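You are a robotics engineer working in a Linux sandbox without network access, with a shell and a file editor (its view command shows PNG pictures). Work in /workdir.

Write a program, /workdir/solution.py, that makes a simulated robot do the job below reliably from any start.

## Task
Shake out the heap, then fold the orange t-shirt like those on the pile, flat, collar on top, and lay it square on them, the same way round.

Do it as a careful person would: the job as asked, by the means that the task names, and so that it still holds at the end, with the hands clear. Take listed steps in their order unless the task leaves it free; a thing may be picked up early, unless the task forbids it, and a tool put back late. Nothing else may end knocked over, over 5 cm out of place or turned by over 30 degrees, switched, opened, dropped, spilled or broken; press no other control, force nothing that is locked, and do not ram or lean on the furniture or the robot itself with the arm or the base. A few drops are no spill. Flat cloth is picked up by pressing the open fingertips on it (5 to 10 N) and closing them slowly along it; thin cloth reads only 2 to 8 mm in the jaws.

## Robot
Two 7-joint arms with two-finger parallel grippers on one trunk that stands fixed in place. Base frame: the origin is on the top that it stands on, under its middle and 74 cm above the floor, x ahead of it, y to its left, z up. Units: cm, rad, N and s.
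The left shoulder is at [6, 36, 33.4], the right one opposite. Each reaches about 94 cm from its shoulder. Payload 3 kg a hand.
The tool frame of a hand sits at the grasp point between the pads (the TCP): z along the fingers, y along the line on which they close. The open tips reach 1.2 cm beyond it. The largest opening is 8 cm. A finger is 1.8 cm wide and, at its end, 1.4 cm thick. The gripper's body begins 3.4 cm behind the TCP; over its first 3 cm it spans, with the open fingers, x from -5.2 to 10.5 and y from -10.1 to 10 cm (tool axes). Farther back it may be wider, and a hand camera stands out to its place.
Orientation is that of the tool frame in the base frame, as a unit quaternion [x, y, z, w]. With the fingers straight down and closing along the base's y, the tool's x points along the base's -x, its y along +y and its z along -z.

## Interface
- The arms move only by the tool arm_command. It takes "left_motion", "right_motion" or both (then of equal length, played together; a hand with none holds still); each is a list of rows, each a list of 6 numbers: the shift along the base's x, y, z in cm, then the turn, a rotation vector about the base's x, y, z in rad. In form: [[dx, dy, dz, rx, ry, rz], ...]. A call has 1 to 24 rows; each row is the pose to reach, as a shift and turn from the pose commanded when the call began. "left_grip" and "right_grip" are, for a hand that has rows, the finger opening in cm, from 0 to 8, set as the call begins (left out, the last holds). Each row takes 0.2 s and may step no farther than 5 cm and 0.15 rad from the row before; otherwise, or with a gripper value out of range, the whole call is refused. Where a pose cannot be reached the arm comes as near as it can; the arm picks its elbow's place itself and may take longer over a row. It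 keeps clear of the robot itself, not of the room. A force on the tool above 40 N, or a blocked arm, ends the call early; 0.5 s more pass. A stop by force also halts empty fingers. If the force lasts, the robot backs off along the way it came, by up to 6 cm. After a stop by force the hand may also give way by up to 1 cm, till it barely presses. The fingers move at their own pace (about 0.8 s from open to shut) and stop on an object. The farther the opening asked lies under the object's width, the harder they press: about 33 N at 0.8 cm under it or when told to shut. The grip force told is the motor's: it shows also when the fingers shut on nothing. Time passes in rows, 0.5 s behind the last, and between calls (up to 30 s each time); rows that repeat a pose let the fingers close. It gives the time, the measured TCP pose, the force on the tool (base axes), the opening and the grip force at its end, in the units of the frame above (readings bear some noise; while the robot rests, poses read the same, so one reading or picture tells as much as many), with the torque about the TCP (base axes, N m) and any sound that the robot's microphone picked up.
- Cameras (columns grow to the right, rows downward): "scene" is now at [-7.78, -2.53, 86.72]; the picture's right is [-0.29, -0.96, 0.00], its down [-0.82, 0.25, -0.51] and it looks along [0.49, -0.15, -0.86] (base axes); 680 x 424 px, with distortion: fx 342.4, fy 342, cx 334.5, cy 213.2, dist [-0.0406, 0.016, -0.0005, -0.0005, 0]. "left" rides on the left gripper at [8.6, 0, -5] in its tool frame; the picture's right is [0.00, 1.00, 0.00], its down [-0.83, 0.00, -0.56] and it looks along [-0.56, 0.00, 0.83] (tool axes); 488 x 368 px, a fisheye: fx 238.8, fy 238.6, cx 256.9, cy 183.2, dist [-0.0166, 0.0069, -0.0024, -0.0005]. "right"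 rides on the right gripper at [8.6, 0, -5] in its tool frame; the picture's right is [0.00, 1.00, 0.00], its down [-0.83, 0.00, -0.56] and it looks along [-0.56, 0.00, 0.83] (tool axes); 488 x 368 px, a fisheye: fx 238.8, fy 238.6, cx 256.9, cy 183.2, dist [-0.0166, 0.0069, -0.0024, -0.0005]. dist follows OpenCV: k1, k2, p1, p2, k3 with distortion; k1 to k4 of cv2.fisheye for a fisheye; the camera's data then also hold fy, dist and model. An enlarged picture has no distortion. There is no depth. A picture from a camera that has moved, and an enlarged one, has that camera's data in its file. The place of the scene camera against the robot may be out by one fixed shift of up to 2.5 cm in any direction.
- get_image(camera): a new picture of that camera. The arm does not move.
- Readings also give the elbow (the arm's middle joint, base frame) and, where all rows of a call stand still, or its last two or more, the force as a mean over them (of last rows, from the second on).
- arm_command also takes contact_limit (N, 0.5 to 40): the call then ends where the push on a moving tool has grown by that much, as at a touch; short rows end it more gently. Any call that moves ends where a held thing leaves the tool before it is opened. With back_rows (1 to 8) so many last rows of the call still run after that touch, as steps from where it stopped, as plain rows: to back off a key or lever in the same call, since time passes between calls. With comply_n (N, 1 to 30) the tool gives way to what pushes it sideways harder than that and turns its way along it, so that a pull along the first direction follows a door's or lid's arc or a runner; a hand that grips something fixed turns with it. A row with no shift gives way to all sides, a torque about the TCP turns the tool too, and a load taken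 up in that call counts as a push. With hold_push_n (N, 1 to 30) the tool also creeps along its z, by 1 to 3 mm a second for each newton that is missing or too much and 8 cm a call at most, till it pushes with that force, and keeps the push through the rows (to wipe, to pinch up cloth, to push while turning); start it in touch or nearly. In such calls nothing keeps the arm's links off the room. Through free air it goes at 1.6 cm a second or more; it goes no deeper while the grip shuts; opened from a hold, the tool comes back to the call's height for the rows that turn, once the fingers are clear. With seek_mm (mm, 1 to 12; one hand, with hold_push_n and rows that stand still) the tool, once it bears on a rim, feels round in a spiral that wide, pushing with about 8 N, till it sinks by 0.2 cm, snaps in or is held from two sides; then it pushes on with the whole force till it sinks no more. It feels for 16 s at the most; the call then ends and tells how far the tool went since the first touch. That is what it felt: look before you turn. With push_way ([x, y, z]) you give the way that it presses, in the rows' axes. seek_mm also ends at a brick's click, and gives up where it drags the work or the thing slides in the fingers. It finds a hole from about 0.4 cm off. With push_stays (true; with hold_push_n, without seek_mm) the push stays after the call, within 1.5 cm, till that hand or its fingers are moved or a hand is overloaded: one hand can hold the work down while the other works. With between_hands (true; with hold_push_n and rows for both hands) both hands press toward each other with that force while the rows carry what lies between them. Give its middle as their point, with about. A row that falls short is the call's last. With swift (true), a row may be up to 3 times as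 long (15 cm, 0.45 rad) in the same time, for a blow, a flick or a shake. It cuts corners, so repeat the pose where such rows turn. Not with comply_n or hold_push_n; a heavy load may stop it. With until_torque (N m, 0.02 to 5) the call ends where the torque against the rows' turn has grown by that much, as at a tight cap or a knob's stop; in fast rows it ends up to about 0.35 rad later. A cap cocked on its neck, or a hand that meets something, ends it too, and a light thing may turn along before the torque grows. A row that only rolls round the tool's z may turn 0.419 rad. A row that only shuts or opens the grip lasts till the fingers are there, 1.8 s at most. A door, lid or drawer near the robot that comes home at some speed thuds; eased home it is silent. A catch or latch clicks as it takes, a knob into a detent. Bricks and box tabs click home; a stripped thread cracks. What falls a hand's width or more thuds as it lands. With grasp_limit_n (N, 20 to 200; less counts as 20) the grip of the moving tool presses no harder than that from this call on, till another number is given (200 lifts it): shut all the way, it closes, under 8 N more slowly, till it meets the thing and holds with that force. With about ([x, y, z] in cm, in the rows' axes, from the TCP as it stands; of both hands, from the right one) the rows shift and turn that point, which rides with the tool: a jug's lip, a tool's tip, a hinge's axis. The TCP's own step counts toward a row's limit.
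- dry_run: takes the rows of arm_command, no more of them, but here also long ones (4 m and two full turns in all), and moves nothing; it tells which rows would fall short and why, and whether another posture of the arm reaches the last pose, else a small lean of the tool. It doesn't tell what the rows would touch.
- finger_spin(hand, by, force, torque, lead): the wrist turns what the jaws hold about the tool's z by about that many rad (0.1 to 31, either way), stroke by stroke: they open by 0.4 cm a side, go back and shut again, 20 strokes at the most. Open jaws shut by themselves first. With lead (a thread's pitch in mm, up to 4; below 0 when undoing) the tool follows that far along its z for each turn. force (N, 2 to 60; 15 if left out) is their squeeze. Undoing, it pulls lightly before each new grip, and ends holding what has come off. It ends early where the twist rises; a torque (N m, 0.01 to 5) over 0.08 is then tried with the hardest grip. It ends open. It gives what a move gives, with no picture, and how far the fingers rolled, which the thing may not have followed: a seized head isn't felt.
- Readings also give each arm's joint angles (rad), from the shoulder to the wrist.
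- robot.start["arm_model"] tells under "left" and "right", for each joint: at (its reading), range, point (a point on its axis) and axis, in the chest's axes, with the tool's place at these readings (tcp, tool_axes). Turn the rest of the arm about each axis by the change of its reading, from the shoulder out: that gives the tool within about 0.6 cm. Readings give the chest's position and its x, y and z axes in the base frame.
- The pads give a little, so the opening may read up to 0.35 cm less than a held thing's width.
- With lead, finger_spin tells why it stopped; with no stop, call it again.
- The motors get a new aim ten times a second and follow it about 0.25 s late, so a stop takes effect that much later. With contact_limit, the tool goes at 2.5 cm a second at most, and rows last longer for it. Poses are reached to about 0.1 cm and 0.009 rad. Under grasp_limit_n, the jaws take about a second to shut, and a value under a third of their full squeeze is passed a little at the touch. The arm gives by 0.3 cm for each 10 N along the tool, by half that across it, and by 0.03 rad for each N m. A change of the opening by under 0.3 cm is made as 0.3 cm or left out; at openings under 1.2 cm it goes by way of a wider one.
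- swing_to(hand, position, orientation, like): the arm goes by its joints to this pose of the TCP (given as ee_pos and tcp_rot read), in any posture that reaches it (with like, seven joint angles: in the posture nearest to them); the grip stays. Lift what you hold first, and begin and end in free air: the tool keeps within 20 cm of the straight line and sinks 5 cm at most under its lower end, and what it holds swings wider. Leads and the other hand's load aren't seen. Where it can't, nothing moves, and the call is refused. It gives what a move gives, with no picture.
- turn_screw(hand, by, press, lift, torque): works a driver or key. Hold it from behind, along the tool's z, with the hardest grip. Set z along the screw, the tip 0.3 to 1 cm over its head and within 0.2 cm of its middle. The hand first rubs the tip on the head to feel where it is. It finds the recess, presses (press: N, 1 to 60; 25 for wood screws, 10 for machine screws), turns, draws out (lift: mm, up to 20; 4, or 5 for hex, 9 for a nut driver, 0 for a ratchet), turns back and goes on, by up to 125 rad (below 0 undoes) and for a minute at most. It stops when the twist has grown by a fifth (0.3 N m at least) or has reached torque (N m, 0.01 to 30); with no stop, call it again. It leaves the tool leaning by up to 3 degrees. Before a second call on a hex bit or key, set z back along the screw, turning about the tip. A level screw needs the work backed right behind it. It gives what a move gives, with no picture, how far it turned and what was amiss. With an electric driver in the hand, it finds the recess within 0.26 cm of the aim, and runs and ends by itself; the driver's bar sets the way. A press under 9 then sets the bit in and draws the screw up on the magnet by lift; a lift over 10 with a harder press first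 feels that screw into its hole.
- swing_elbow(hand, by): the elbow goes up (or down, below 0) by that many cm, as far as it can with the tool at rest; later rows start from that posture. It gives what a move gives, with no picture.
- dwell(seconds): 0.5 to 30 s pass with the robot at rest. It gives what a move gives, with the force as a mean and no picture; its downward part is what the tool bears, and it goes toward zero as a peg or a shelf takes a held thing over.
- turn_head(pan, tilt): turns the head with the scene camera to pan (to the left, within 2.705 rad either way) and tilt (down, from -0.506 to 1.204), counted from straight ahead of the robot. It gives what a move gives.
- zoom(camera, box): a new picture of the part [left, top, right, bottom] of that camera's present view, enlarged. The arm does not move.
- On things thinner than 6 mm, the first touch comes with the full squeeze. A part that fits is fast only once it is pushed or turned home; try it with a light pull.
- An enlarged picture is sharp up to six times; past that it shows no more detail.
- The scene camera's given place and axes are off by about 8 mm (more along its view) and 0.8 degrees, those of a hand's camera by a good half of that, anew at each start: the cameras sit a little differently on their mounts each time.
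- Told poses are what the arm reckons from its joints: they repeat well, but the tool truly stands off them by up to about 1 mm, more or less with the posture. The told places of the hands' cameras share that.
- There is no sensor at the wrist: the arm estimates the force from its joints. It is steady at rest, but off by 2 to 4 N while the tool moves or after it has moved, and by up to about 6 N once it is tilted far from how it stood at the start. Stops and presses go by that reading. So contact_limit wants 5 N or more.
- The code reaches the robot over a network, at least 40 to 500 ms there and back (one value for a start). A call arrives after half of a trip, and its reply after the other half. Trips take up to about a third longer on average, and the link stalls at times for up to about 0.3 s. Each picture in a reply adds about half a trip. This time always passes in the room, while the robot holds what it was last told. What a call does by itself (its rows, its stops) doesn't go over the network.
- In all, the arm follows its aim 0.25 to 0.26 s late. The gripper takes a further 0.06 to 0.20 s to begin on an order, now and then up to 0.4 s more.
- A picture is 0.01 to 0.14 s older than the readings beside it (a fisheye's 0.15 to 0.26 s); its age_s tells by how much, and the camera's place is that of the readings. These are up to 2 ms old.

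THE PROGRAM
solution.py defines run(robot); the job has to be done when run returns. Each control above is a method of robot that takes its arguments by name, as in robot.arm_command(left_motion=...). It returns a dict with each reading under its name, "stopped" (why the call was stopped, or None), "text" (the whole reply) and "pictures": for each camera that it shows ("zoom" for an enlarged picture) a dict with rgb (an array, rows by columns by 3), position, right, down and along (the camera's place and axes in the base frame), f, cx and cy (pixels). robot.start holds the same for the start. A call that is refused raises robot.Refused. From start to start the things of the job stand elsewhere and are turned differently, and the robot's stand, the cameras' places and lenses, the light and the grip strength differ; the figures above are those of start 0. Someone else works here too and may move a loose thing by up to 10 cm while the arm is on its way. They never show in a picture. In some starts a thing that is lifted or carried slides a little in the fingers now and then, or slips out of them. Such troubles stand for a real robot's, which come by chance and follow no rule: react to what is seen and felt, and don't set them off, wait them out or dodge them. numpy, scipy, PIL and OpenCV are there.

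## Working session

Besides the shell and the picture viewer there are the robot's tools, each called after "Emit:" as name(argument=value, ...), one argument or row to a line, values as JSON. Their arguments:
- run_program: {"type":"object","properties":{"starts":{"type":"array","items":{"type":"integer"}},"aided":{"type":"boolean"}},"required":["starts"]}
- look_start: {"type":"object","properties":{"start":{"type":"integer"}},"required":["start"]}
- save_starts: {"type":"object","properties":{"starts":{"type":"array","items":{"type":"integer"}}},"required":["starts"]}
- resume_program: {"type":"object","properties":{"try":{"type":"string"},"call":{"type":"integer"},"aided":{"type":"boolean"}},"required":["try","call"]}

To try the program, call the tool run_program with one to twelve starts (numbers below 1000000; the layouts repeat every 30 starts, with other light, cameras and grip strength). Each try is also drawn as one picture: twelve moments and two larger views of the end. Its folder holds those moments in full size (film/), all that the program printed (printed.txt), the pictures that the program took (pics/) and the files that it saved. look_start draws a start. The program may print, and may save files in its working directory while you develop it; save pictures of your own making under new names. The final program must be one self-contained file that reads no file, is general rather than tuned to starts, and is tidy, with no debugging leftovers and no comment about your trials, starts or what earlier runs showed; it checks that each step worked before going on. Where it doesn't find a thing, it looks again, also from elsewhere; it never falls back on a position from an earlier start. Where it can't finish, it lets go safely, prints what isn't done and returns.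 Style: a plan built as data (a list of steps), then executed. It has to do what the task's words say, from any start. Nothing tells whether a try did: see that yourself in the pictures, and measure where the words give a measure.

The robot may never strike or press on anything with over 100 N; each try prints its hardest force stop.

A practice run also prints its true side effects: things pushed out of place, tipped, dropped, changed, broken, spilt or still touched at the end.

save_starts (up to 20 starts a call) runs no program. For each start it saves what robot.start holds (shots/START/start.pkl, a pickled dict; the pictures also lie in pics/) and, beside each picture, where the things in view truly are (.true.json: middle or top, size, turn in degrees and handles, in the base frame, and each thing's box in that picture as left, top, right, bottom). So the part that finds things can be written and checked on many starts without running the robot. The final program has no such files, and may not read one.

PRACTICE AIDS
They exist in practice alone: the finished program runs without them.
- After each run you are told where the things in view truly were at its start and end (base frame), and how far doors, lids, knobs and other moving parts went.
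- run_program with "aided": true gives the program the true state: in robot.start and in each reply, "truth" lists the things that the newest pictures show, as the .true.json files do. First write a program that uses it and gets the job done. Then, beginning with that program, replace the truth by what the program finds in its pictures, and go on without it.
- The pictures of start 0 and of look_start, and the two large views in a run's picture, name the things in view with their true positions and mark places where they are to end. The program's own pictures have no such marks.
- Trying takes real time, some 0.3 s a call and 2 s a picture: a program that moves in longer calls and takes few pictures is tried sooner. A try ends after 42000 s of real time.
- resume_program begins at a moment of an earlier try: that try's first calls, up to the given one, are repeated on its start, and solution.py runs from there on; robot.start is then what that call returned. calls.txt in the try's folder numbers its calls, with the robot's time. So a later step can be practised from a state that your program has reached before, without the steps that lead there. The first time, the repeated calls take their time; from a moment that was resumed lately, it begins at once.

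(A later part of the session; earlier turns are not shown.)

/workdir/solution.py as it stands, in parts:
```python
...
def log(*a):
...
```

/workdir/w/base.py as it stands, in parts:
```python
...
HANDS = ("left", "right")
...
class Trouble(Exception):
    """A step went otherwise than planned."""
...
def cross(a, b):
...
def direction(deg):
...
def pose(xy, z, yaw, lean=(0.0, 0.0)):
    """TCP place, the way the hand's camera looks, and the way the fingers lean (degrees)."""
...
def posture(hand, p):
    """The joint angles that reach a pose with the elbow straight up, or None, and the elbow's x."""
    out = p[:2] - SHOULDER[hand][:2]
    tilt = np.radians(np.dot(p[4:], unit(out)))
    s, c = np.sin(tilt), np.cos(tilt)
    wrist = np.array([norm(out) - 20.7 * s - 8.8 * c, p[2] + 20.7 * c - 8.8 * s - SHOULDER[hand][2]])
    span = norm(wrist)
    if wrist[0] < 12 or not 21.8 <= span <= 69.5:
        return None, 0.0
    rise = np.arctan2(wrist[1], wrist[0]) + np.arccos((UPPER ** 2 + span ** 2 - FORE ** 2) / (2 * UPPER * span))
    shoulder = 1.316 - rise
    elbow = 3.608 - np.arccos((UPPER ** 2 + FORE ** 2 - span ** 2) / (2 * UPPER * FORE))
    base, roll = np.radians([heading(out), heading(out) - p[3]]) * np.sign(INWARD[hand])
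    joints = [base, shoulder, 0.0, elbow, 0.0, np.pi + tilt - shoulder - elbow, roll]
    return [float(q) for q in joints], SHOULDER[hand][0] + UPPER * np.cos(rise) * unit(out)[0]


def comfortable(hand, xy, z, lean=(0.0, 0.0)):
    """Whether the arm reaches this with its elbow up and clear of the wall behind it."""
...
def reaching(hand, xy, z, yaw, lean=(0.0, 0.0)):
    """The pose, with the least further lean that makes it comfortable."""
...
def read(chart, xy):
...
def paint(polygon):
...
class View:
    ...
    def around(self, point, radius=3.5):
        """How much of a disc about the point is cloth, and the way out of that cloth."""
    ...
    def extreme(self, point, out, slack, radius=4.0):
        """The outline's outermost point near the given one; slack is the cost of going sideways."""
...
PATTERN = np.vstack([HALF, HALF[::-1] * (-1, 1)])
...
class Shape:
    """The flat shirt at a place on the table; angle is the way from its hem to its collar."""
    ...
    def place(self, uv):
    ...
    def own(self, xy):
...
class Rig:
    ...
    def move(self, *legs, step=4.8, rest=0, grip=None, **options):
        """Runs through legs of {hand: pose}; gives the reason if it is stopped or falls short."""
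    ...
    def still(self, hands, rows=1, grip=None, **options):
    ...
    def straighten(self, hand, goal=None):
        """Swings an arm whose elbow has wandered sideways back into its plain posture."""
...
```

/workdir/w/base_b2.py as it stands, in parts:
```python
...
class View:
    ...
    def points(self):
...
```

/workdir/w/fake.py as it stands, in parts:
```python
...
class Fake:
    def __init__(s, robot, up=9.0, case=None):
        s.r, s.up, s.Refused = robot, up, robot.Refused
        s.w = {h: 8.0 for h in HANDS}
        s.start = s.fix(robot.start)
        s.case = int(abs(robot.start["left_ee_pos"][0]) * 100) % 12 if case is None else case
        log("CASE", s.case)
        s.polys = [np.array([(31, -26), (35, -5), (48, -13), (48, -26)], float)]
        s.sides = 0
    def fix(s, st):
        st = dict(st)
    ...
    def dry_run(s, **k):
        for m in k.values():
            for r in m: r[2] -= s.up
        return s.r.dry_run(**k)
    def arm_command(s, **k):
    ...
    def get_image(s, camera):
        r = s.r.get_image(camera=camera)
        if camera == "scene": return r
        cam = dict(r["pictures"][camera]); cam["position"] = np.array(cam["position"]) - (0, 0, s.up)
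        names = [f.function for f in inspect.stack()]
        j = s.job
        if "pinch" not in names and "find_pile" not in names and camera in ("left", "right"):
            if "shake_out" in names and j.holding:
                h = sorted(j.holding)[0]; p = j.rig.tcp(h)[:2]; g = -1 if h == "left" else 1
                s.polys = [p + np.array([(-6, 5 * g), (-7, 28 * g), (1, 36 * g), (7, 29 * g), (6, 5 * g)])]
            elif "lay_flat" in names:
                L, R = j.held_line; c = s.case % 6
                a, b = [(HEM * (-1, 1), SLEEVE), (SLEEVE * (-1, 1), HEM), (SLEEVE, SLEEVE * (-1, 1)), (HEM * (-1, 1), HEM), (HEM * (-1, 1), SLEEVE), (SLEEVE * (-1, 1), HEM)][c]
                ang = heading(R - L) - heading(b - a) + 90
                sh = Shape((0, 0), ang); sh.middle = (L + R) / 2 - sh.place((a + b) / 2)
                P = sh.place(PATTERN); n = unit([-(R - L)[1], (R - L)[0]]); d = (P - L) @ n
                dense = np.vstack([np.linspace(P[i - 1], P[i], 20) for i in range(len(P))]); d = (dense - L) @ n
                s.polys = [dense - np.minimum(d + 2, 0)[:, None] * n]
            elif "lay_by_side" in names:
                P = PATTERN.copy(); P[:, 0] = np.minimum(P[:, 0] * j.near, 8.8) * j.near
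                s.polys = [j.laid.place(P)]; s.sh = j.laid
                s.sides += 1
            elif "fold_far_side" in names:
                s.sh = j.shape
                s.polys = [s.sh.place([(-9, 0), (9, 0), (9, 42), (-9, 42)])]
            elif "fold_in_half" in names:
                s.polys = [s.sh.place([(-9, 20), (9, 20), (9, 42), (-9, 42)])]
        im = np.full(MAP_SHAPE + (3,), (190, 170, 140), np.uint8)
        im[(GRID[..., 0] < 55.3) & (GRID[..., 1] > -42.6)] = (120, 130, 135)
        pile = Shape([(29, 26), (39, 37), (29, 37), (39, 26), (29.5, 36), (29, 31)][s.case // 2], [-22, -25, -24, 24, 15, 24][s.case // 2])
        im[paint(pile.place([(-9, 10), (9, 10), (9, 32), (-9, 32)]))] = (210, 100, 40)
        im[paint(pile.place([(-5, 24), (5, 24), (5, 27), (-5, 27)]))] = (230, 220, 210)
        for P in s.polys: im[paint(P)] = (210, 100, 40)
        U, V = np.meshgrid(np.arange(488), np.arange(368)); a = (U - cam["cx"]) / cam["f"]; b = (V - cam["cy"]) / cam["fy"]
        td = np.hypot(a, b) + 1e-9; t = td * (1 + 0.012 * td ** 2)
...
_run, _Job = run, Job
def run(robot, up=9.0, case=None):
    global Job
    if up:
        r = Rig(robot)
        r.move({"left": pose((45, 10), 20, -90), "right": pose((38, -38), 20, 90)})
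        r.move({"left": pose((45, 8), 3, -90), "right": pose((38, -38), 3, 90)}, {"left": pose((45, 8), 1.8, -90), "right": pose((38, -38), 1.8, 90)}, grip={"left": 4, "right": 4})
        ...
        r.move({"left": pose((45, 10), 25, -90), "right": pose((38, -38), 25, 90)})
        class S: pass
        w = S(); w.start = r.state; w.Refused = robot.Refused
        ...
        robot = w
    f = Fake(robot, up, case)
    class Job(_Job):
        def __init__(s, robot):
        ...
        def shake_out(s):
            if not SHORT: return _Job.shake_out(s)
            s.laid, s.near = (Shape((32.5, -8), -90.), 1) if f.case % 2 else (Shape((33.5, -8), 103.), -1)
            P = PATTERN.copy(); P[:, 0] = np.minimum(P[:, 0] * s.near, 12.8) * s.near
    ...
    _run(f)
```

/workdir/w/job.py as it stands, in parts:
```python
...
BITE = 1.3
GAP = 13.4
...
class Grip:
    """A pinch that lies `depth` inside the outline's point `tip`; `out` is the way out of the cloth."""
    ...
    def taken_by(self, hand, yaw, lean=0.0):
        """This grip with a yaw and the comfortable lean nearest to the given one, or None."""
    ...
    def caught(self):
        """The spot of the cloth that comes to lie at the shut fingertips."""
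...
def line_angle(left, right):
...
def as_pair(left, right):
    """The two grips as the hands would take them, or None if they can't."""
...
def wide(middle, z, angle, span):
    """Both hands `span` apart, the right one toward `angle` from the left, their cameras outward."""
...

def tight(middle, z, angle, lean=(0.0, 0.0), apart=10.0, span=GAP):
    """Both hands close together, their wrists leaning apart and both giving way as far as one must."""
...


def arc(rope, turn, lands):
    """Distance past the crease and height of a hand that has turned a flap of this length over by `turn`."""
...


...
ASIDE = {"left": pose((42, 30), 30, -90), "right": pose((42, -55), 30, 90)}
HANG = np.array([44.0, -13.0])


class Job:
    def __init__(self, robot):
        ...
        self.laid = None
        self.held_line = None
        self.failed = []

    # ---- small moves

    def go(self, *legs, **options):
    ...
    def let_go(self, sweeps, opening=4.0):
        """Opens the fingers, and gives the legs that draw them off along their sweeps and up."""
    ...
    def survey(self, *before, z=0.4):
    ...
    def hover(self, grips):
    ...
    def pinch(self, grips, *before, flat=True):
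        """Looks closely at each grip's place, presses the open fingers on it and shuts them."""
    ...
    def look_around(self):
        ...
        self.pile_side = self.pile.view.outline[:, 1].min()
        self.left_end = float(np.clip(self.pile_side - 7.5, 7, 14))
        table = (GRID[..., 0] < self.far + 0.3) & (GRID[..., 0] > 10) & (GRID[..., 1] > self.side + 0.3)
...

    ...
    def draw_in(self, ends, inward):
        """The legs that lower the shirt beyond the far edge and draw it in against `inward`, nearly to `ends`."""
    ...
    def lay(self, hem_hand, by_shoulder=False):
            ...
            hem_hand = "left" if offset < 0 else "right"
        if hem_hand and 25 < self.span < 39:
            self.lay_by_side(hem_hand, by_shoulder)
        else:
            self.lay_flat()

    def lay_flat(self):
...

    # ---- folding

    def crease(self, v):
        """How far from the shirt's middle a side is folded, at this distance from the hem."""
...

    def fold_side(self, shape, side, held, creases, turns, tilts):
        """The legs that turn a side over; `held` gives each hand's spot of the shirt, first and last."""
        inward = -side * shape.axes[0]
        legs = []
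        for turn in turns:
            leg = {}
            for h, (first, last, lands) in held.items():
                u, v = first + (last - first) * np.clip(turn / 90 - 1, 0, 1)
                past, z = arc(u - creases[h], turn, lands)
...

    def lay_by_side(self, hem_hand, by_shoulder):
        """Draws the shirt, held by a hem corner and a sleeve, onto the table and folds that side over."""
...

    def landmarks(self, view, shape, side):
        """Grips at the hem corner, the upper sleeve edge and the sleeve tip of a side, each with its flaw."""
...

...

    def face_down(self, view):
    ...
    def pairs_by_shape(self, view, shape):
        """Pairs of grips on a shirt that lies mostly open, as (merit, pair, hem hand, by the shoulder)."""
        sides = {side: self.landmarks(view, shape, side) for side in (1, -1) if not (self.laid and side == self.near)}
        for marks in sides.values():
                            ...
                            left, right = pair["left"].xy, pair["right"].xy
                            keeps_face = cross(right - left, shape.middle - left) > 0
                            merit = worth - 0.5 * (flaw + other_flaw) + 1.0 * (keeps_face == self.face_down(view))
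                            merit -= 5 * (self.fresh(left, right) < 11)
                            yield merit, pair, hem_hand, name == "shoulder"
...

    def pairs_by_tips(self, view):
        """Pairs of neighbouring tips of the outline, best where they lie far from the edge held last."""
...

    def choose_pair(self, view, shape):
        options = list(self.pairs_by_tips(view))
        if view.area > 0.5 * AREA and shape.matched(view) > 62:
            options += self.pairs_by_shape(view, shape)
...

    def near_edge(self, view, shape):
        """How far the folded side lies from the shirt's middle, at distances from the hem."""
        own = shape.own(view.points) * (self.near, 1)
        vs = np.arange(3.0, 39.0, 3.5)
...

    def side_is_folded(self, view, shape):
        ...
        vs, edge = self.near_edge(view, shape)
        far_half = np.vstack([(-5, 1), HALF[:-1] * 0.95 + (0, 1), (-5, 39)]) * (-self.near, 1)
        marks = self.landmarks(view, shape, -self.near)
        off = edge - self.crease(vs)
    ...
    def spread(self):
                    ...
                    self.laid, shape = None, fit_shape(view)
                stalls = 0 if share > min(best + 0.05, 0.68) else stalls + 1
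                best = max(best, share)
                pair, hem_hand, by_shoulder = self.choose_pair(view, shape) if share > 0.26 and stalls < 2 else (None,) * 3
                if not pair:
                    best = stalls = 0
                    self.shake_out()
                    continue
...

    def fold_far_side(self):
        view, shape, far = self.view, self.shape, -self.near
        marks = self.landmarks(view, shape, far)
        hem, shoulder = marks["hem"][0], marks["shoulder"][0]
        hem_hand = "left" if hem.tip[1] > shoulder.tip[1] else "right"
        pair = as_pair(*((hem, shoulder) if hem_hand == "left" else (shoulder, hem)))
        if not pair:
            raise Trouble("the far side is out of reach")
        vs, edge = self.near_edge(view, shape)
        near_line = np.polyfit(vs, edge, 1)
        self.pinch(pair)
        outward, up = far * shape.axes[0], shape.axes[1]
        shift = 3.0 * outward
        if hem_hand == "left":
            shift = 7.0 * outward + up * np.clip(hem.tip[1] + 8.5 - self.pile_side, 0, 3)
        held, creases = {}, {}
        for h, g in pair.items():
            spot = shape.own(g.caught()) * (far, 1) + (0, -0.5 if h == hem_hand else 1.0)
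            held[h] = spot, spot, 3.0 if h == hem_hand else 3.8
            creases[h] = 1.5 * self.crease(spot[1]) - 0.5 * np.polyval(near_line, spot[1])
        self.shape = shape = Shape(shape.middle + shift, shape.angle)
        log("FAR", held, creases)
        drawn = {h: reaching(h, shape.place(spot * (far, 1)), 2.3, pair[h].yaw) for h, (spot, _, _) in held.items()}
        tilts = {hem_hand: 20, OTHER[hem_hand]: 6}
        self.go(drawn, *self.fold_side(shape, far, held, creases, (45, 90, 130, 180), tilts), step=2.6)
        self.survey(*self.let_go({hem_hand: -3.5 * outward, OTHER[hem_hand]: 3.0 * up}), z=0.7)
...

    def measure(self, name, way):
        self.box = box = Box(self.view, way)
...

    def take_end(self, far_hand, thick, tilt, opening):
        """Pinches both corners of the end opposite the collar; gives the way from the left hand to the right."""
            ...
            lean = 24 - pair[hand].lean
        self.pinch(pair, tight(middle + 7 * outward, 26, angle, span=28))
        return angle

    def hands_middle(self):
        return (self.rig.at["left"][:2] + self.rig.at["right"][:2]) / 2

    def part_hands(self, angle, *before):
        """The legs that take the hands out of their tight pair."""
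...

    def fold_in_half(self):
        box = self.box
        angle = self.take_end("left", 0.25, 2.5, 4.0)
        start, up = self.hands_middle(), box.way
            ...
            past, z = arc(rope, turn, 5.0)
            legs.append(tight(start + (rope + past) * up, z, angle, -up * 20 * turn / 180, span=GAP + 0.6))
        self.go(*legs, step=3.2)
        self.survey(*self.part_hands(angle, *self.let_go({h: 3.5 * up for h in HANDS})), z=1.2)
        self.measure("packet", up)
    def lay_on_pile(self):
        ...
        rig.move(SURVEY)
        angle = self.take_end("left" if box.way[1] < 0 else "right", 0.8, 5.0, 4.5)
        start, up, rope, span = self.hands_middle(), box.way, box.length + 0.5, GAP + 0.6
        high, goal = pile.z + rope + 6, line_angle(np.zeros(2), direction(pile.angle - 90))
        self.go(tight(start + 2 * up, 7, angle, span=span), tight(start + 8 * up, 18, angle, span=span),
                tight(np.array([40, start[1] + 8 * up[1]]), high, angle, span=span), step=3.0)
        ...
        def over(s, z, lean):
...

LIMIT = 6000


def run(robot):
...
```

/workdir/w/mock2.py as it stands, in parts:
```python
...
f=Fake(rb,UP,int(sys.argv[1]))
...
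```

```bash
cd /workdir/w; python3 - <<'E'
s=open('base.py').read()
s=s.replace("np.pi + tilt - shoulder - elbow","np.pi - tilt - shoulder - elbow")
open('base.py','w').write(s)
s=open('job.py').read()
old=s[s.index('def tight('):s.index('def arc(')]
new='''def tight(middle, z, angle, lean=(0.0, 0.0), span=GAP + 0.6):
    """Both hands close together, their wrists leaning apart, and further as far as the arms need."""
    way, aside = direction(angle), direction(angle + 90)
    found = []
    for shared in range(-12, 13, 4):
        cost, poses = 2 * abs(shared), {}
        for hand, side in (("left", -1), ("right", 1)):
            xy, leant = middle + side * way * span / 2, lean + (shared - 11 * side) * way
            fitting = [more for more in range(-48, 49, 4) if comfortable(hand, xy, z, leant + more * aside)]
            more = min(fitting, key=abs, default=0)
            cost += abs(more) if fitting else 100
            poses[hand] = pose(xy, z, angle + 90 * (side + 1), leant + more * aside)
        found.append((cost, poses))
    return min(found, key=lambda option: option[0])[1]


def parted(poses, way):
    """Poses of a close pair of hands, slid apart along this way, each toward its own side."""
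    way = way * np.sign(way[1])
    slide = np.clip(-8 - (poses["left"][1] + poses["right"][1]) / 2, -12, 12)
    return {h: reaching(h, p[:2] + (slide + (12 if h == "left" else -12)) * way, p[2] + 3, p[3]) for h, p in poses.items()}


'''
s=s.replace(old,new)
s=s.replace('''        self.pinch(pair, tight(middle + 7 * outward, 26, angle, span=28))
''','''        self.go(parted(self.hover(pair), box.way))
        for hand in HANDS:
            self.rig.straighten(hand)
        self.pinch(pair)
''')
old=s[s.index('    def part_hands('):s.index('    def fold_in_half(')]
s=s.replace(old,'')
s=s.replace('angle = self.take_end("left", 0.25, 2.5, 4.0)','angle = self.take_end(FAR_HAND, 0.25, 2.5, 4.0)')
s=s.replace(', -up * 20 * turn / 180, span=GAP + 0.6))',', -up * 20 * turn / 180))')
s=s.replace('''        self.survey(*self.part_hands(angle, *self.let_go({h: 3.5 * up for h in HANDS})), z=1.2)''','''        legs = self.let_go({h: 3.5 * up for h in HANDS})
        self.survey(*legs, parted(legs[-1], up), z=1.2)''')
s=s.replace('start, up, rope, span = self.hands_middle(), box.way, box.length + 0.5, GAP + 0.6','start, up, rope = self.hands_middle(), box.way, box.length + 0.5').replace(', span=span)',')')
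s=s.replace('LIMIT = 6000','LIMIT = 6000\nFAR_HAND = "left"')
open('job.py','w').write(s)

s=open('fake.py').read()
s=s.replace('''        if camera == "scene": return r
''','''        if camera == "scene" or (s.real_pile and "find_pile" in [f.function for f in inspect.stack()]): return r
''').replace("        s.sides = 0\n","        s.sides = 0; s.real_pile = False\n")
s=s.replace("        im[paint(pile.place([(-9, 10)","        if not s.real_pile: im[paint(pile.place([(-9, 10)").replace("        im[paint(pile.place([(-5, 24)","        if not s.real_pile: im[paint(pile.place([(-5, 24)")
old=s[s.index('        r.move({"left": pose((45, 10), 20, -90)'):s.index('        class S: pass')]
new='''        r.move({"left": pose((45, 20), 30, -90), "right": pose((40, -19), 14, 0)}, grip={"right": 7})
        r.move({"right": pose((40, -19), 4, 0)}); r.still(["right"], 8, hold_push_n=7); r.still(["right"], 1, grip=0, hold_push_n=7)
        r.move({"right": pose((45, -25), 50, 0)}, {"right": pose((75, -40), 40, 0, (25, 0))}, {"right": pose((75, -40), 15, 0, (25, 0))}); r.still(["right"], 3, grip=8)
        r.move({"right": pose((75, -40), 35, 0, (25, 0))}, {"right": pose((45, -40), 35, 0)})
'''
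s=s.replace(old,new).replace("def run(robot, up=9.0, case=None):\n    global Job","def run(robot, up=0.7, case=None):\n    global Job, FAR_HAND")
s=s.replace("    f = Fake(robot, up, case)\n","    f = Fake(robot, up, case); f.real_pile = up > 0\n    FAR_HAND = HANDS[f.case // 2 % 2]\n")
s=s.replace('''        for m in k.values():
            for r in m: r[2] -= s.up
''','')
s=s.replace("Shape((32.5, -8), -90.)","Shape((32.5, s.left_end - 21), -90.)").replace("Shape((33.5, -8), 103.)","Shape((33.5, s.left_end - 21), 103.)")
open('fake.py','w').write(s)
E
cat > mk.sh <<'E'
for c in "$@"; do (V=${V:-0} python3 mock2.py $c 0 > /tmp/o$c 2>&1 &) ; [ $((++n%2)) = 0 ] && sleep 16; done; sleep 3; while pgrep -f mock2.py >/dev/null; do sleep 1; done
for c in "$@"; do echo == $c; cut -c1-200 /tmp/o$c | grep -v "^    swing" | sed -e "s/'//g"; done
E
bash mk.sh 0 1 2 3
```

```text
== 0
  BAD t=48 [fold_far_side, survey, to_survey] l[35.  2. 42.] q3 -0.1(0.1) q5 0.5 e 0.0 el 5 | r[ 36. -30.  42.] q3 -0.3(0.7) q5 0.5 e 0.5 el -9 | 32 wrist-wrist
  BAD t=56 [fold_in_half, take_end, pinch] l[ 48. -31.  14.] q3 -0.2(0.2) q5 0.1 e 0.0 el 17 | r[ 35. -34.  14.] q3 0.3(0.3) q5 0.2 e 0.1 el -1 | 6 hand-wrist
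  BAD t=59 [fold_in_half, take_end, pinch] l[ 48. -31.   2.] q3 -0.2(0.2) q5 0.1 e 0.0 el 20 | r[ 35. -34.   2.] q3 2.4(2.4) q5 1.8 e 0.0 el 8 | 8 hand-wrist
  BAD t=66 [fold_in_half] l[40.  4.  5.] q3 0.4(0.4) q5 1.0 e 0.0 el 18 | r[26. -0.  4.] q3 2.8(2.8) q5 2.8 e 3.0 el 7 | 11 fore-wrist
  BAD t=72 [fold_in_half, survey, to_survey] l[35.  2. 42.] q3 0.6(0.6) q5 1.1 e 0.0 el -2 | r[ 36. -40.  30.] q3 2.8(2.8) q5 2.8 e 25.3 el -3 | 13 fore-fore
  BAD t=75 [fold_in_half, survey, to_survey] l[35.  2. 42.] q3 0.6(0.6) q5 0.2 e 0.0 el -2 | r[ 38. -37.  30.] q3 2.8(2.8) q5 2.8 e 19.8 el -3 | 34 hand-fore
  BAD t=77 [fold_in_half, survey, to_survey] l[35.  2. 42.] q3 0.6(0.6) q5 0.2 e 0.0 el -2 | r[ 38. -37.  30.] q3 2.8(2.8) q5 2.7 e 19.8 el -3 | 34 hand-fore
  BAD t=80 [fold_in_half, survey, to_survey] r[ 38. -36.  26.] q3 2.8(2.8) q5 2.7 e 9.2 el -1 | 33 hand-fore
  BAD t=81 [fold_in_half, survey, to_survey] r[ 38. -36.  26.] q3 2.8(2.8) q5 2.7 e 9.2 el 3 | 33 hand-fore
  BAD t=97 [lay_on_pile, take_end, pinch] l[ 30. -14.  15.] q3 0.0(0.1) q5 0.4 e 0.0 el 9 | r[ 43. -11.  15.] q3 -0.2(0.2) q5 0.1 e 0.0 el 12 | 9 hand-fore
  BAD t=99 [lay_on_pile, take_end, pinch] l[ 30. -14.   3.] q3 -0.0(0.0) q5 0.4 e 0.0 el 14 | r[ 43. -11.   3.] q3 -0.1(0.2) q5 0.4 e 0.0 el 18 | 10 hand-fore
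  BAD t=101 [lay_on_pile, take_end, pinch, still] l[ 30. -14.   3.] q3 -0.0(0.0) q5 0.4 e 0.0 el 16 | r[ 43. -11.   3.] q3 -0.1(0.1) q5 0.4 e 0.0 el 22 | 11 hand-fore
  BAD t=105 [lay_on_pile] l[33. -6. 34.] q3 -0.0(0.0) q5 0.4 e 0.0 el 8 | r[47. -3. 34.] q3 -0.2(0.2) q5 0.3 e 0.0 el 13 | 9 hand-fore
  BAD t=110 [lay_on_pile] l[45. 10. 34.] q3 -0.6(0.6) q5 0.2 e 0.0 el 7 | r[39. -2. 34.] q3 0.0(0.2) q5 0.1 e 0.0 el 5 | 9 hand-fore
  BAD t=118 [lay_on_pile] l[41. 28.  8.] q3 -0.8(1.0) q5 0.4 e 0.0 el -4 | r[36. 15.  8.] q3 0.0(0.2) q5 1.0 e 0.0 el 11 | 19 fore-hand
  BAD t=125 [lay_on_pile] l[46. 40. 30.] q3 -0.8(1.1) q5 0.7 e 0.0 el 2 | r[ 42. -55.  30.] q3 -0.8(0.8) q5 0.9 e 0.0 el -4 | 19 fore-hand
wall 8
PLACE 0.5 45
DONE offset [0. 0.] turn 0
== 1
  BAD t=27 [lay, lay_by_side] l[21.  6.  4.] q3 0.0(0.0) q5 0.0 e 0.0 el 9 | r[ 20. -30.  13.] q3 0.9(0.9) q5 0.3 e 0.3 el -0 | 31 hand-fore
  BAD t=50 [fold_far_side, survey, to_survey] l[35.  2. 42.] q3 -2.2(2.2) q5 0.6 e 0.0 el -8 | r[ 36. -30.  42.] q3 -0.2(0.2) q5 0.4 e 0.0 el -10 | 32 wrist-wrist
  BAD t=58 [fold_in_half, take_end, pinch] l[46.  4. 14.] q3 -0.2(0.2) q5 0.2 e 0.0 el 16 | r[33.  4. 14.] q3 0.4(0.4) q5 0.5 e 0.0 el 4 | 13 fore-hand
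  BAD t=61 [fold_in_half, take_end, pinch] l[46.  3.  2.] q3 -0.1(0.1) q5 0.4 e 0.0 el 20 | r[33.  3.  2.] q3 -0.2(0.2) q5 0.6 e 0.0 el 14 | 12 fore-hand
  BAD t=69 [fold_in_half] l[ 46. -33.   5.] q3 0.0(0.2) q5 0.4 e 0.0 el 19 | r[ 33. -33.   5.] q3 -0.3(1.4) q5 1.6 e 0.9 el 5 | 9 fore-hand
  BAD t=75 [fold_in_half, survey, to_survey] l[35.  2. 42.] q3 -0.2(0.3) q5 0.4 e 0.0 el 6 | r[ 39. -32.  33.] q3 -2.8(2.8) q5 2.8 e 15.2 el -4 | 19 hand-wrist
  BAD t=77 [fold_in_half, survey, to_survey] l[35.  2. 42.] q3 -0.2(0.2) q5 0.1 e 0.0 el 6 | r[ 39. -32.  33.] q3 -2.8(2.8) q5 2.8 e 15.2 el -4 | 35 hand-wrist
  BAD t=79 [fold_in_half, survey, to_survey] l[35.  2. 42.] q3 -0.2(0.2) q5 0.1 e 0.0 el 6 | r[ 39. -32.  33.] q3 -2.8(2.8) q5 2.8 e 15.2 el -4 | 35 hand-wrist
  BAD t=82 [fold_in_half, survey, to_survey] r[ 39. -32.  28.] q3 -2.8(2.8) q5 2.8 e 10.0 el -2 | 35 hand-wrist
  BAD t=83 [fold_in_half, survey, to_survey] r[ 39. -32.  28.] q3 -2.8(2.8) q5 2.8 e 10.0 el 1 | 35 hand-wrist
  BAD t=85 [fold_in_half, survey, to_survey] r[ 39. -32.  28.] q3 -2.8(2.8) q5 2.8 e 10.0 el 3 | 35 hand-wrist
  BAD t=108 [lay_on_pile] l[ 47. -25.  34.] q3 -0.1(0.1) q5 0.3 e 0.0 el 21 | r[ 33. -25.  34.] q3 0.0(0.9) q5 1.5 e 0.0 el -10 | 13 fore-hand
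  BAD t=126 [lay_on_pile] l[46. 40. 30.] q3 -0.5(0.6) q5 0.5 e 0.0 el 1 | r[ 42. -55.  30.] q3 -1.0(1.0) q5 1.1 e 0.0 el -5 | 20 wrist-hand
wall 7
PLACE 0.5 45
DONE offset [0. 0.] turn 0
== 2
  BAD t=56 [fold_in_half, take_end, pinch] l[ 35. -27.  14.] q3 -0.0(0.0) q5 0.3 e 0.0 el 12 | r[ 48. -24.  14.] q3 -0.1(0.1) q5 0.0 e 0.0 el 13 | 7 hand-fore
  BAD t=58 [fold_in_half, take_end, pinch] l[ 35. -27.   2.] q3 -0.0(0.0) q5 0.3 e 0.0 el 16 | r[ 48. -24.   2.] q3 -0.0(0.0) q5 0.1 e 0.0 el 20 | 9 hand-fore
  BAD t=65 [fold_in_half] l[26.  8.  5.] q3 -0.2(1.2) q5 1.0 e 0.6 el 6 | r[40. 11.  5.] q3 0.1(0.1) q5 0.2 e 0.0 el 17 | 9 hand-fore
  BAD t=71 [fold_in_half, survey, to_survey] l[34.  3. 40.] q3 -0.8(0.8) q5 0.5 e 0.0 el 9 | r[ 37. -28.  40.] q3 0.0(0.1) q5 0.2 e 0.0 el -10 | 10 hand-fore
  BAD t=86 [lay_on_pile, take_end, pinch] l[30. -7. 15.] q3 0.1(0.1) q5 0.4 e 0.0 el 9 | r[43. -4. 15.] q3 -0.0(0.1) q5 0.1 e 0.0 el 14 | 11 hand-fore
  BAD t=87 [lay_on_pile, take_end, pinch] l[30. -7.  3.] q3 -0.0(0.0) q5 0.6 e 0.0 el 14 | r[43. -4.  3.] q3 0.0(0.0) q5 0.3 e 0.0 el 19 | 11 hand-fore
  BAD t=89 [lay_on_pile, take_end, pinch, still] l[30. -7.  3.] q3 -0.0(0.0) q5 0.6 e 0.0 el 16 | r[43. -4.  3.] q3 0.0(0.0) q5 0.3 e 0.0 el 23 | 11 hand-fore
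  BAD t=93 [lay_on_pile] l[33.  1. 33.] q3 -0.0(0.0) q5 0.6 e 0.0 el 5 | r[47.  4. 33.] q3 -0.1(0.1) q5 0.2 e 0.0 el 16 | 11 hand-fore
  BAD t=98 [lay_on_pile] l[44. 10. 33.] q3 -0.7(0.7) q5 0.2 e 0.0 el 5 | r[39. -2. 33.] q3 0.0(0.1) q5 0.1 e 0.0 el 5 | 10 wrist-hand
  BAD t=101 [lay_on_pile] l[45. 42. 32.] q3 -1.2(1.2) q5 0.2 e 0.0 el 9 | r[39. 30. 32.] q3 0.1(0.1) q5 0.6 e 0.0 el 6 | 20 wrist-hand
  BAD t=104 [lay_on_pile] l[32. 48. 31.] q3 -1.0(1.2) q5 0.5 e 0.0 el 3 | r[26. 35. 31.] q3 0.3(0.3) q5 0.8 e 0.0 el 18 | 20 wrist-hand
  BAD t=108 [lay_on_pile] l[52. 39.  8.] q3 -0.8(1.4) q5 0.5 e 0.0 el 4 | r[46. 26.  8.] q3 0.1(0.3) q5 0.8 e 0.0 el 18 | 17 fore-hand
  BAD t=114 [lay_on_pile] l[46. 40. 30.] q3 -0.9(1.3) q5 0.7 e 0.0 el 2 | r[ 42. -55.  30.] q3 -0.8(0.8) q5 0.7 e 0.0 el -3 | 17 fore-hand
wall 5
PLACE 0.5 45
DONE offset [-0. -0.] turn -0
== 3
  BAD t=27 [lay, lay_by_side] l[21. 13.  4.] q3 -0.2(0.2) q5 0.3 e 0.0 el 9 | r[ 20. -23.  13.] q3 1.1(1.2) q5 0.6 e 0.4 el -7 | 27 hand-wrist
  BAD t=29 [lay, lay_by_side] l[30. 13.  3.] q3 -0.1(0.1) q5 0.6 e 0.0 el 12 | r[ 33. -23.   3.] q3 0.8(1.2) q5 0.6 e 0.0 el -2 | 30 hand-wrist
  BAD t=33 [lay, lay_by_side, survey, to_survey] l[35.  2. 42.] q3 -0.1(0.3) q5 0.5 e 0.0 el 4 | r[ 36. -30.  42.] q3 0.5(1.1) q5 0.5 e 0.0 el -11 | 31 wrist-wrist
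  BAD t=50 [fold_far_side, survey, to_survey] l[35.  2. 42.] q3 -2.2(2.2) q5 0.8 e 0.0 el -10 | r[ 36. -30.  42.] q3 -0.2(0.3) q5 0.6 e 0.0 el -9 | 32 wrist-wrist
  BAD t=61 [fold_in_half, take_end, pinch] l[33. 13.  2.] q3 1.1(1.1) q5 1.9 e 0.3 el 13 | r[46. 13.  2.] q3 0.1(0.1) q5 0.1 e 0.0 el 24 | 17 wrist-fore
  BAD t=68 [fold_in_half] l[ 32. -23.   5.] q3 0.9(1.6) q5 1.8 e 0.0 el 26 | r[ 47. -23.   5.] q3 0.1(0.2) q5 0.7 e 0.0 el 17 | 9 hand-fore
  BAD t=74 [fold_in_half, survey, to_survey] l[35.  2. 42.] q3 2.1(2.1) q5 1.1 e 0.0 el 26 | r[ 36. -30.  42.] q3 0.3(0.3) q5 0.7 e 0.0 el -12 | 7 hand-fore
  BAD t=116 [lay_on_pile] l[46. 40. 30.] q3 -0.6(0.7) q5 0.5 e 0.0 el 1 | r[ 42. -55.  30.] q3 -1.1(1.1) q5 1.0 e 0.0 el -5 | 19 fore-hand
wall 4
PLACE 0.5 45
DONE offset [-0. -0.] turn -0
```

```bash
cd /workdir/w; cp job.py job_b3a.py; python3 - <<'E'
s=open('job.py').read()
def rep(a,b,cnt=1):
    global s
    assert a in s, a
    s=s.replace(a,b)
def cut(a,b,new):
    global s
    i=s.index(a); j=s.index(b,i); s=s[:i]+new+s[j:]
rep('''        self.held_line = None
        self.failed = []
''','''        self.held_line = None
        self.swapped = None
        self.failed = []
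''')
rep('''        if hem_hand and 25 < self.span < 39:
            self.lay_by_side(hem_hand, by_shoulder)
        else:
            self.lay_flat()
''','''        if not (hem_hand and 25 < self.span < 39):
            self.lay_flat()
        elif hem_hand == "left":
            self.lay_by_side(by_shoulder)
        else:
            self.lay_to_swap(by_shoulder)
''')
rep('''    # ---- folding
''','''    def lay_to_swap(self, by_shoulder):
        """Puts the held side down pointing away from the robot, so that each hand can take the other's end."""
        span = min(self.span - 2, 29)
        middle = np.array([self.far - 4.5 - span / 2, 1.0])
        self.go(wide(middle + (6, -18), 42, -130, span), wide(middle + (2, -15), 22, -170, span),
                wide(middle + (0, -11), 7, -180, span), wide(middle, 2.8, -180, span))
        self.held_line, self.laid = (self.rig.at["left"][:2], self.rig.at["right"][:2]), None
        self.survey(*self.let_go({h: (0, 0) for h in HANDS}))
        self.swapped = by_shoulder

    # ---- folding
''')
cut('    def lay_by_side(','    def landmarks(','''    def lay_by_side(self, by_shoulder):
        """Draws the shirt, held by a hem corner and a sleeve, onto the table and folds that side over."""
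        shape = Shape((self.far - 22.8, self.left_end - 21.0), -90.0)
        hem = np.array([12.3, 1.4])
        sleeve = hem + (5.2, np.sqrt((self.span - 0.7) ** 2 - 5.2 ** 2))
        landing = sleeve if by_shoulder else np.array([np.clip(self.span - 14, 17.5, 21.5), min(sleeve[1], 33)])
        ends = {"left": shape.place(hem), "right": shape.place(sleeve)}
        inward = -shape.axes[0]
        legs, angle = self.draw_in(ends, direction(-8))
        self.go(*legs, {"left": reaching("left", ends["left"] + 0.8 * inward, 4.5, angle),
                        "right": reaching("right", ends["right"] + 4.6 * inward, 13.0, angle + 180)})
        held = {"left": (hem, hem, 2.9), "right": (sleeve, landing, 3.4)}
        creases = {h: self.crease(spot[1]) for h, (spot, _, _) in held.items()}
        self.go(*self.fold_side(shape, NEAR, held, creases, (90, 130, 180), {h: 20 for h in HANDS}), step=3.0)
        self.laid, self.held_line = shape, (ends["left"], ends["right"])
        self.survey(*self.let_go({h: 3.5 * inward for h in HANDS}))

''')
rep('HANG = np.array([44.0, -13.0])\n','HANG = np.array([44.0, -13.0])\nNEAR, FAR = 1, -1\n')
rep('(self.laid and side == self.near)','(self.laid and side == NEAR)')
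rep('''                            keeps_face = cross(right - left, shape.middle - left) > 0
                            merit = worth - 0.5 * (flaw + other_flaw) + 1.0 * (keeps_face == self.face_down(view))
''','''                            keeps_face = (cross(right - left, shape.middle - left) > 0) == (hem_hand == "left")
                            merit = worth - 0.5 * (flaw + other_flaw) + 1.0 * (keeps_face == self.face_down(view))
                            merit -= 2 * (hem_hand == "right")
''')
rep('''    def choose_pair(self, view, shape):
        options = list(self.pairs_by_tips(view))
''','''    def pairs_by_swap(self, view):
        """The two ends that were just put down, each for the other hand."""
        far, near = self.held_line
        tips = [view.extreme(spot, direction(deg), 0.3, 6.0) for spot, deg in ((near, 125), (far, 55))]
        if all(tip is not None for tip in tips):
            pair = as_pair(*(Grip(tip, view.around(tip)[1]) for tip in tips))
            if pair:
                yield 8.5, pair, "left", self.swapped

    def choose_pair(self, view, shape):
        options = list(self.pairs_by_tips(view))
        if self.swapped is not None:
            options += self.pairs_by_swap(view)
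''')
rep('shape.own(view.points) * (self.near, 1)','shape.own(view.points)')
rep('* (-self.near, 1)','* (FAR, 1)')
rep('self.landmarks(view, shape, -self.near)','self.landmarks(view, shape, FAR)')
rep('''                stalls = 0 if share > min(best + 0.05, 0.68) else stalls + 1
''','''                stalls = 0 if share > min(best + 0.05, 0.68) else stalls + (self.swapped is None)
''')
rep('''                if not pair:
                    best = stalls = 0
''','''                self.swapped = None
                if not pair:
                    best = stalls = 0
''')
cut('    def fold_far_side(','    def measure(','''    def fold_far_side(self):
        view, shape = self.view, self.shape
        marks = self.landmarks(view, shape, FAR)
        pair = as_pair(marks["hem"][0], marks["shoulder"][0])
        if not pair:
            raise Trouble("the far side is out of reach")
        vs, edge = self.near_edge(view, shape)
        near_line = np.polyfit(vs, edge, 1)
        self.pinch(pair)
        outward, up = -shape.axes[0], shape.axes[1]
        shift = outward * np.clip(self.far - 13.5 - shape.middle[0], 3, 10)
        shift += up * np.clip(pair["left"].tip[1] + 8.5 - self.pile_side, 0, 3)
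        held, creases = {}, {}
        for h, slip, lands in (("left", -0.5, 3.0), ("right", 1.0, 3.8)):
            spot = shape.own(pair[h].caught()) * (FAR, 1) + (0, slip)
            held[h] = spot, spot, lands
            creases[h] = 1.5 * self.crease(spot[1]) - 0.5 * np.polyval(near_line, spot[1])
        self.shape = shape = Shape(shape.middle + shift, shape.angle)
        log("FAR", held, creases)
        drawn = {h: reaching(h, shape.place(spot * (FAR, 1)), 2.3, pair[h].yaw) for h, (spot, _, _) in held.items()}
        self.go(drawn, *self.fold_side(shape, FAR, held, creases, (45, 90, 130, 180), {"left": 20, "right": 6}), step=2.6)
        self.survey(*self.let_go({"left": -3.5 * outward, "right": 3.0 * up}), z=0.7)
        self.measure("strip", up)

''')
cut('    def take_end(','    def hands_middle(','''    def take_end(self, thick, tilt, opening):
        """Pinches both corners of the end opposite the collar, the far one with the left hand."""
        box, view = self.box, self.view
        angle = line_angle(np.zeros(2), box.across)
        end = view.points[(view.points - box.middle) @ box.way < 5 - box.length / 2]
        middle = box.middle - box.way * box.length / 2 + box.across * np.median((end - box.middle) @ box.across)
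        pair = {}
        for hand, side in (("left", -1), ("right", 1)):
            grip = Grip(middle + side * box.across * GAP / 2, -box.way, BITE * opening / 4, 3.0, opening=opening)
            grip.thick, grip.tilt = thick, tilt
            pair[hand] = grip.taken_by(hand, angle + 90 * (side + 1), 12)
            if not pair[hand]:
                raise Trouble("the end of the shirt is out of reach")
        self.go(parted(self.hover(pair), box.way))
        for hand in HANDS:
            self.rig.straighten(hand)
        self.pinch(pair)
        return angle

''')
rep('''        angle = self.take_end(FAR_HAND, 0.25, 2.5, 4.0)
        start, up = self.hands_middle(), box.way
''','''        angle = self.take_end(0.25, 2.5, 4.0)
        start, up = self.hands_middle(), box.way
        start = start - up * np.clip(self.pile_side - 3.0 - start[1], 0, 7)
''')
rep('''        legs = []
        for turn in (30, 60, 90, 120, 150, 180):
            past, z = arc(rope, turn, 5.0)
            legs.append(tight(start + (rope + past) * up, z, angle, -up * 20 * turn / 180))
''','''        legs = [tight(self.hands_middle() - up, 3.5, angle), tight(start, 4.0, angle)]
        for turn in (30, 60, 90, 120, 150, 180):
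            past, z = arc(rope, turn, 5.0)
            legs.append(tight(start + (rope + past) * up, z, angle, -up * 8 * turn / 180))
''')
rep('self.take_end("left" if box.way[1] < 0 else "right", 0.8, 5.0, 4.5)','self.take_end(0.8, 5.0, 4.5)')
rep('\nFAR_HAND = "left"','')
rep('self.left_end = float(np.clip(self.pile_side - 7.5, 7, 14))','self.left_end = float(np.clip(self.pile_side - 7.5, 7, 12))')
open('job.py','w').write(s)

s=open('fake.py').read()
rep('global Job, FAR_HAND','global Job'); rep('    FAR_HAND = HANDS[f.case // 2 % 2]\n','')
rep('np.minimum(P[:, 0] * j.near, 8.8) * j.near','np.minimum(P[:, 0], 8.8)')
rep('''            elif "lay_by_side" in names:''','''            elif "lay_to_swap" in names:
                L, R = j.held_line
                s.polys = [np.array([L + (1, 1.5), L + (-5, -6), L + (2, -25), R + (4, -22), R + (3, -8), R + (-1, 1.5), (L + R) / 2 - (0, 3)])]
            elif "lay_by_side" in names:''')
cut('            s.laid, s.near = ','    _run(f)','''            if f.case % 2:
                s.laid = Shape((32.5, s.left_end - 21), -90.)
                P = PATTERN.copy(); P[:, 0] = np.minimum(P[:, 0], 12.8)
                f.polys = [s.laid.place(P)]
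            else:
                f.polys = [Shape((33.5, s.left_end - 21), 103.).place(PATTERN)]
''')
rep('s.sh = j.shape\n','s.sh = j.shape\n')
rep('s.polys = [s.sh.place([(-9, 20), (9, 20), (9, 42), (-9, 42)])]','s.polys = [s.sh.place([(-9, 14), (9, 14), (9, 36), (-9, 36)])]')
open('fake.py','w').write(s)
E
bash mk.sh 0 1 2 3
```

```text
== 0
  BAD t=27 [lay, lay_to_swap] l[51.  1.  3.] q3 0.3(0.4) q5 0.4 e 0.0 el 7 | r[22.  1.  3.] q3 0.5(1.1) q5 0.9 e 0.0 el -14 | 23 fore-hand
  BAD t=32 [lay, lay_to_swap, survey, to_survey] l[35.  2. 42.] q3 0.5(0.5) q5 0.4 e 0.0 el -1 | r[ 36. -30.  42.] q3 -0.1(1.2) q5 0.9 e 0.0 el -12 | 21 wrist-wrist
  BAD t=59 [lay, lay_flat, survey, to_survey] l[35.  2. 42.] q3 -0.6(0.6) q5 0.8 e 0.0 el 10 | r[ 36. -30.  42.] q3 -0.4(1.2) q5 0.6 e 0.0 el -7 | 32 wrist-wrist
  BAD t=85 [lay, lay_by_side] l[30.  6.  3.] q3 -0.3(0.3) q5 0.7 e 0.0 el 10 | r[ 37. -26.   3.] q3 -0.8(1.2) q5 0.7 e 0.0 el 10 | 29 hand-fore
  BAD t=89 [lay, lay_by_side, survey, to_survey] l[35.  2. 42.] q3 -0.3(0.4) q5 0.6 e 0.0 el 6 | r[ 36. -30.  42.] q3 -0.5(1.3) q5 0.7 e 0.0 el -3 | 29 hand-fore
  BAD t=106 [fold_far_side, survey, to_survey] l[35.  2. 42.] q3 -2.2(2.2) q5 0.6 e 0.0 el -8 | r[ 36. -30.  42.] q3 -0.0(0.1) q5 0.3 e 0.0 el -11 | 32 wrist-wrist
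  BAD t=114 [fold_in_half, take_end, pinch] l[49.  4. 14.] q3 -0.2(0.2) q5 0.2 e 0.0 el 17 | r[35.  4. 14.] q3 0.3(0.3) q5 0.5 e 0.0 el 6 | 12 fore-hand
  BAD t=117 [fold_in_half, take_end, pinch] l[49.  3.  2.] q3 -0.1(0.1) q5 0.4 e 0.0 el 21 | r[35.  3.  2.] q3 -0.2(0.2) q5 0.5 e 0.0 el 15 | 12 fore-hand
  BAD t=124 [fold_in_half] l[ 49. -26.   5.] q3 -0.1(0.2) q5 0.3 e 0.0 el 20 | r[ 35. -26.   5.] q3 -0.1(0.3) q5 1.4 e 0.0 el 8 | 11 fore-hand
  BAD t=131 [fold_in_half, survey, to_survey] l[35.  2. 42.] q3 -0.1(0.3) q5 0.2 e 0.0 el 5 | r[ 36. -30.  42.] q3 -0.5(0.5) q5 1.3 e 0.0 el -6 | 10 fore-hand
  BAD t=172 [lay_on_pile] l[46. 40. 30.] q3 -0.4(0.4) q5 0.4 e 0.0 el 1 | r[ 42. -55.  30.] q3 -1.1(1.1) q5 1.1 e 0.0 el -5 | 20 wrist-hand
wall 7
PLACE 0.5 45
DONE offset [0. 0.] turn 0
== 1
  BAD t=27 [lay, lay_by_side] l[21.  6.  4.] q3 0.0(0.0) q5 0.0 e 0.0 el 9 | r[ 20. -30.  13.] q3 0.9(0.9) q5 0.3 e 0.3 el -0 | 31 hand-fore
  BAD t=50 [fold_far_side, survey, to_survey] l[35.  2. 42.] q3 -2.2(2.2) q5 0.6 e 0.0 el -8 | r[ 36. -30.  42.] q3 -0.0(0.1) q5 0.3 e 0.0 el -11 | 32 wrist-wrist
  BAD t=58 [fold_in_half, take_end, pinch] l[49.  4. 14.] q3 -0.2(0.2) q5 0.2 e 0.0 el 17 | r[35.  4. 14.] q3 0.3(0.3) q5 0.5 e 0.0 el 6 | 12 fore-hand
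  BAD t=61 [fold_in_half, take_end, pinch] l[49.  3.  2.] q3 -0.1(0.1) q5 0.4 e 0.0 el 21 | r[35.  3.  2.] q3 -0.2(0.2) q5 0.5 e 0.0 el 15 | 12 fore-hand
  BAD t=69 [fold_in_half] l[ 49. -26.   5.] q3 -0.1(0.2) q5 0.3 e 0.0 el 20 | r[ 35. -26.   5.] q3 -0.1(0.3) q5 1.4 e 0.0 el 8 | 11 fore-hand
  BAD t=75 [fold_in_half, survey, to_survey] l[35.  2. 42.] q3 -0.1(0.3) q5 0.2 e 0.0 el 5 | r[ 36. -30.  42.] q3 -0.5(0.5) q5 1.3 e 0.0 el -6 | 10 fore-hand
  BAD t=117 [lay_on_pile] l[46. 40. 30.] q3 -0.4(0.4) q5 0.4 e 0.0 el 1 | r[ 42. -55.  30.] q3 -1.1(1.1) q5 1.1 e 0.0 el -5 | 20 wrist-hand
wall 5
PLACE 0.5 45
DONE offset [0. 0.] turn 0
== 2
  BAD t=27 [lay, lay_to_swap] l[51.  1.  3.] q3 0.3(0.4) q5 0.4 e 0.0 el 7 | r[22.  1.  3.] q3 0.5(1.1) q5 0.9 e 0.0 el -15 | 23 fore-hand
  BAD t=32 [lay, lay_to_swap, survey, to_survey] l[35.  2. 42.] q3 0.6(0.6) q5 0.4 e 0.0 el -1 | r[ 36. -30.  42.] q3 -0.1(1.2) q5 0.9 e 0.0 el -12 | 21 wrist-wrist
  BAD t=59 [lay, lay_flat, survey, to_survey] l[35.  2. 42.] q3 -0.6(0.6) q5 0.8 e 0.0 el 10 | r[ 36. -30.  42.] q3 -0.4(1.2) q5 0.6 e 0.0 el -7 | 32 wrist-wrist
  BAD t=65 [attempt, pinch] l[53.  5. 14.] q3 -0.2(0.2) q5 0.1 e 0.0 el 5 | r[22.  8. 14.] q3 2.0(2.0) q5 0.5 e 0.0 el -12 | 15 fore-hand
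  BAD t=84 [lay, lay_by_side] l[21. 11.  4.] q3 0.0(0.1) q5 0.1 e 0.0 el 9 | r[ 20. -26.  13.] q3 -1.0(2.3) q5 0.8 e 0.0 el 5 | 30 hand-wrist
  BAD t=87 [lay, lay_by_side] l[30. 11.  3.] q3 0.3(0.4) q5 0.4 e 0.0 el 14 | r[ 37. -21.   3.] q3 -2.2(2.2) q5 0.5 e 0.0 el 13 | 32 hand-wrist
  BAD t=91 [lay, lay_by_side, survey, to_survey] l[35.  2. 42.] q3 0.4(0.4) q5 0.3 e 0.0 el 1 | r[ 36. -30.  42.] q3 -0.6(2.3) q5 0.5 e 0.0 el -2 | 32 wrist-wrist
  BAD t=107 [fold_far_side, survey, to_survey] l[35.  2. 42.] q3 -2.2(2.2) q5 0.6 e 0.0 el -9 | r[ 36. -30.  42.] q3 -0.1(0.2) q5 0.5 e 0.0 el -10 | 32 wrist-wrist
  BAD t=117 [fold_in_half, take_end, pinch] l[49. 11. 14.] q3 0.0(0.0) q5 0.1 e 0.0 el 16 | r[35. 11. 14.] q3 0.2(0.2) q5 0.5 e 0.0 el 8 | 11 fore-hand
  BAD t=119 [fold_in_half, take_end, pinch] l[49. 11.  2.] q3 0.0(0.0) q5 0.2 e 0.0 el 22 | r[35. 11.  2.] q3 0.0(0.1) q5 0.6 e 0.0 el 17 | 12 fore-hand
  BAD t=126 [fold_in_half] l[ 49. -18.   5.] q3 0.1(0.1) q5 0.2 e 0.0 el 20 | r[ 35. -18.   5.] q3 0.9(0.9) q5 2.0 e 0.0 el 10 | 11 fore-hand
  BAD t=132 [fold_in_half, survey, to_survey] l[35.  2. 42.] q3 0.1(0.1) q5 0.0 e 0.0 el 3 | r[ 36. -30.  42.] q3 2.4(2.4) q5 1.7 e 0.0 el 5 | 14 fore-hand
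  BAD t=173 [lay_on_pile] l[46. 40. 30.] q3 -0.4(0.5) q5 0.4 e 0.0 el 1 | r[ 42. -55.  30.] q3 -1.1(1.1) q5 1.1 e 0.0 el -5 | 19 fore-hand
wall 7
PLACE 0.5 45
DONE offset [-0. -0.] turn -0
== 3
  BAD t=27 [lay, lay_by_side] l[21. 11.  4.] q3 0.0(0.1) q5 0.1 e 0.0 el 9 | r[ 20. -25.  13.] q3 1.2(1.2) q5 0.6 e 0.6 el -7 | 29 hand-wrist
  BAD t=29 [lay, lay_by_side] l[30. 11.  3.] q3 0.3(0.4) q5 0.3 e 0.0 el 14 | r[ 33. -25.   3.] q3 0.8(1.4) q5 0.6 e 0.0 el -3 | 31 hand-wrist
  BAD t=33 [lay, lay_by_side, survey, to_survey] l[35.  2. 42.] q3 0.4(0.4) q5 0.3 e 0.0 el 0 | r[ 36. -30.  42.] q3 0.5(1.3) q5 0.6 e 0.0 el -11 | 31 wrist-fore
  BAD t=50 [fold_far_side, survey, to_survey] l[35.  2. 42.] q3 -2.2(2.2) q5 0.6 e 0.0 el -9 | r[ 36. -30.  42.] q3 -0.1(0.2) q5 0.5 e 0.0 el -10 | 32 wrist-wrist
  BAD t=60 [fold_in_half, take_end, pinch] l[49. 11. 14.] q3 0.0(0.0) q5 0.1 e 0.0 el 16 | r[35. 11. 14.] q3 0.2(0.2) q5 0.5 e 0.0 el 8 | 11 fore-hand
  BAD t=61 [fold_in_half, take_end, pinch] l[49. 11.  2.] q3 0.0(0.0) q5 0.2 e 0.0 el 22 | r[35. 11.  2.] q3 0.0(0.1) q5 0.6 e 0.0 el 17 | 12 fore-hand
  BAD t=68 [fold_in_half] l[ 49. -18.   5.] q3 0.1(0.1) q5 0.2 e 0.0 el 20 | r[ 35. -18.   5.] q3 0.9(0.9) q5 2.0 e 0.0 el 10 | 11 fore-hand
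  BAD t=75 [fold_in_half, survey, to_survey] l[35.  2. 42.] q3 0.1(0.1) q5 0.0 e 0.0 el 3 | r[ 36. -30.  42.] q3 2.4(2.4) q5 1.7 e 0.0 el 5 | 14 fore-hand
  BAD t=115 [lay_on_pile] l[46. 40. 30.] q3 -0.4(0.5) q5 0.4 e 0.0 el 1 | r[ 42. -55.  30.] q3 -1.1(1.1) q5 1.1 e 0.0 el -5 | 19 fore-hand
wall 5
PLACE 0.5 45
DONE offset [-0. -0.] turn -0
```

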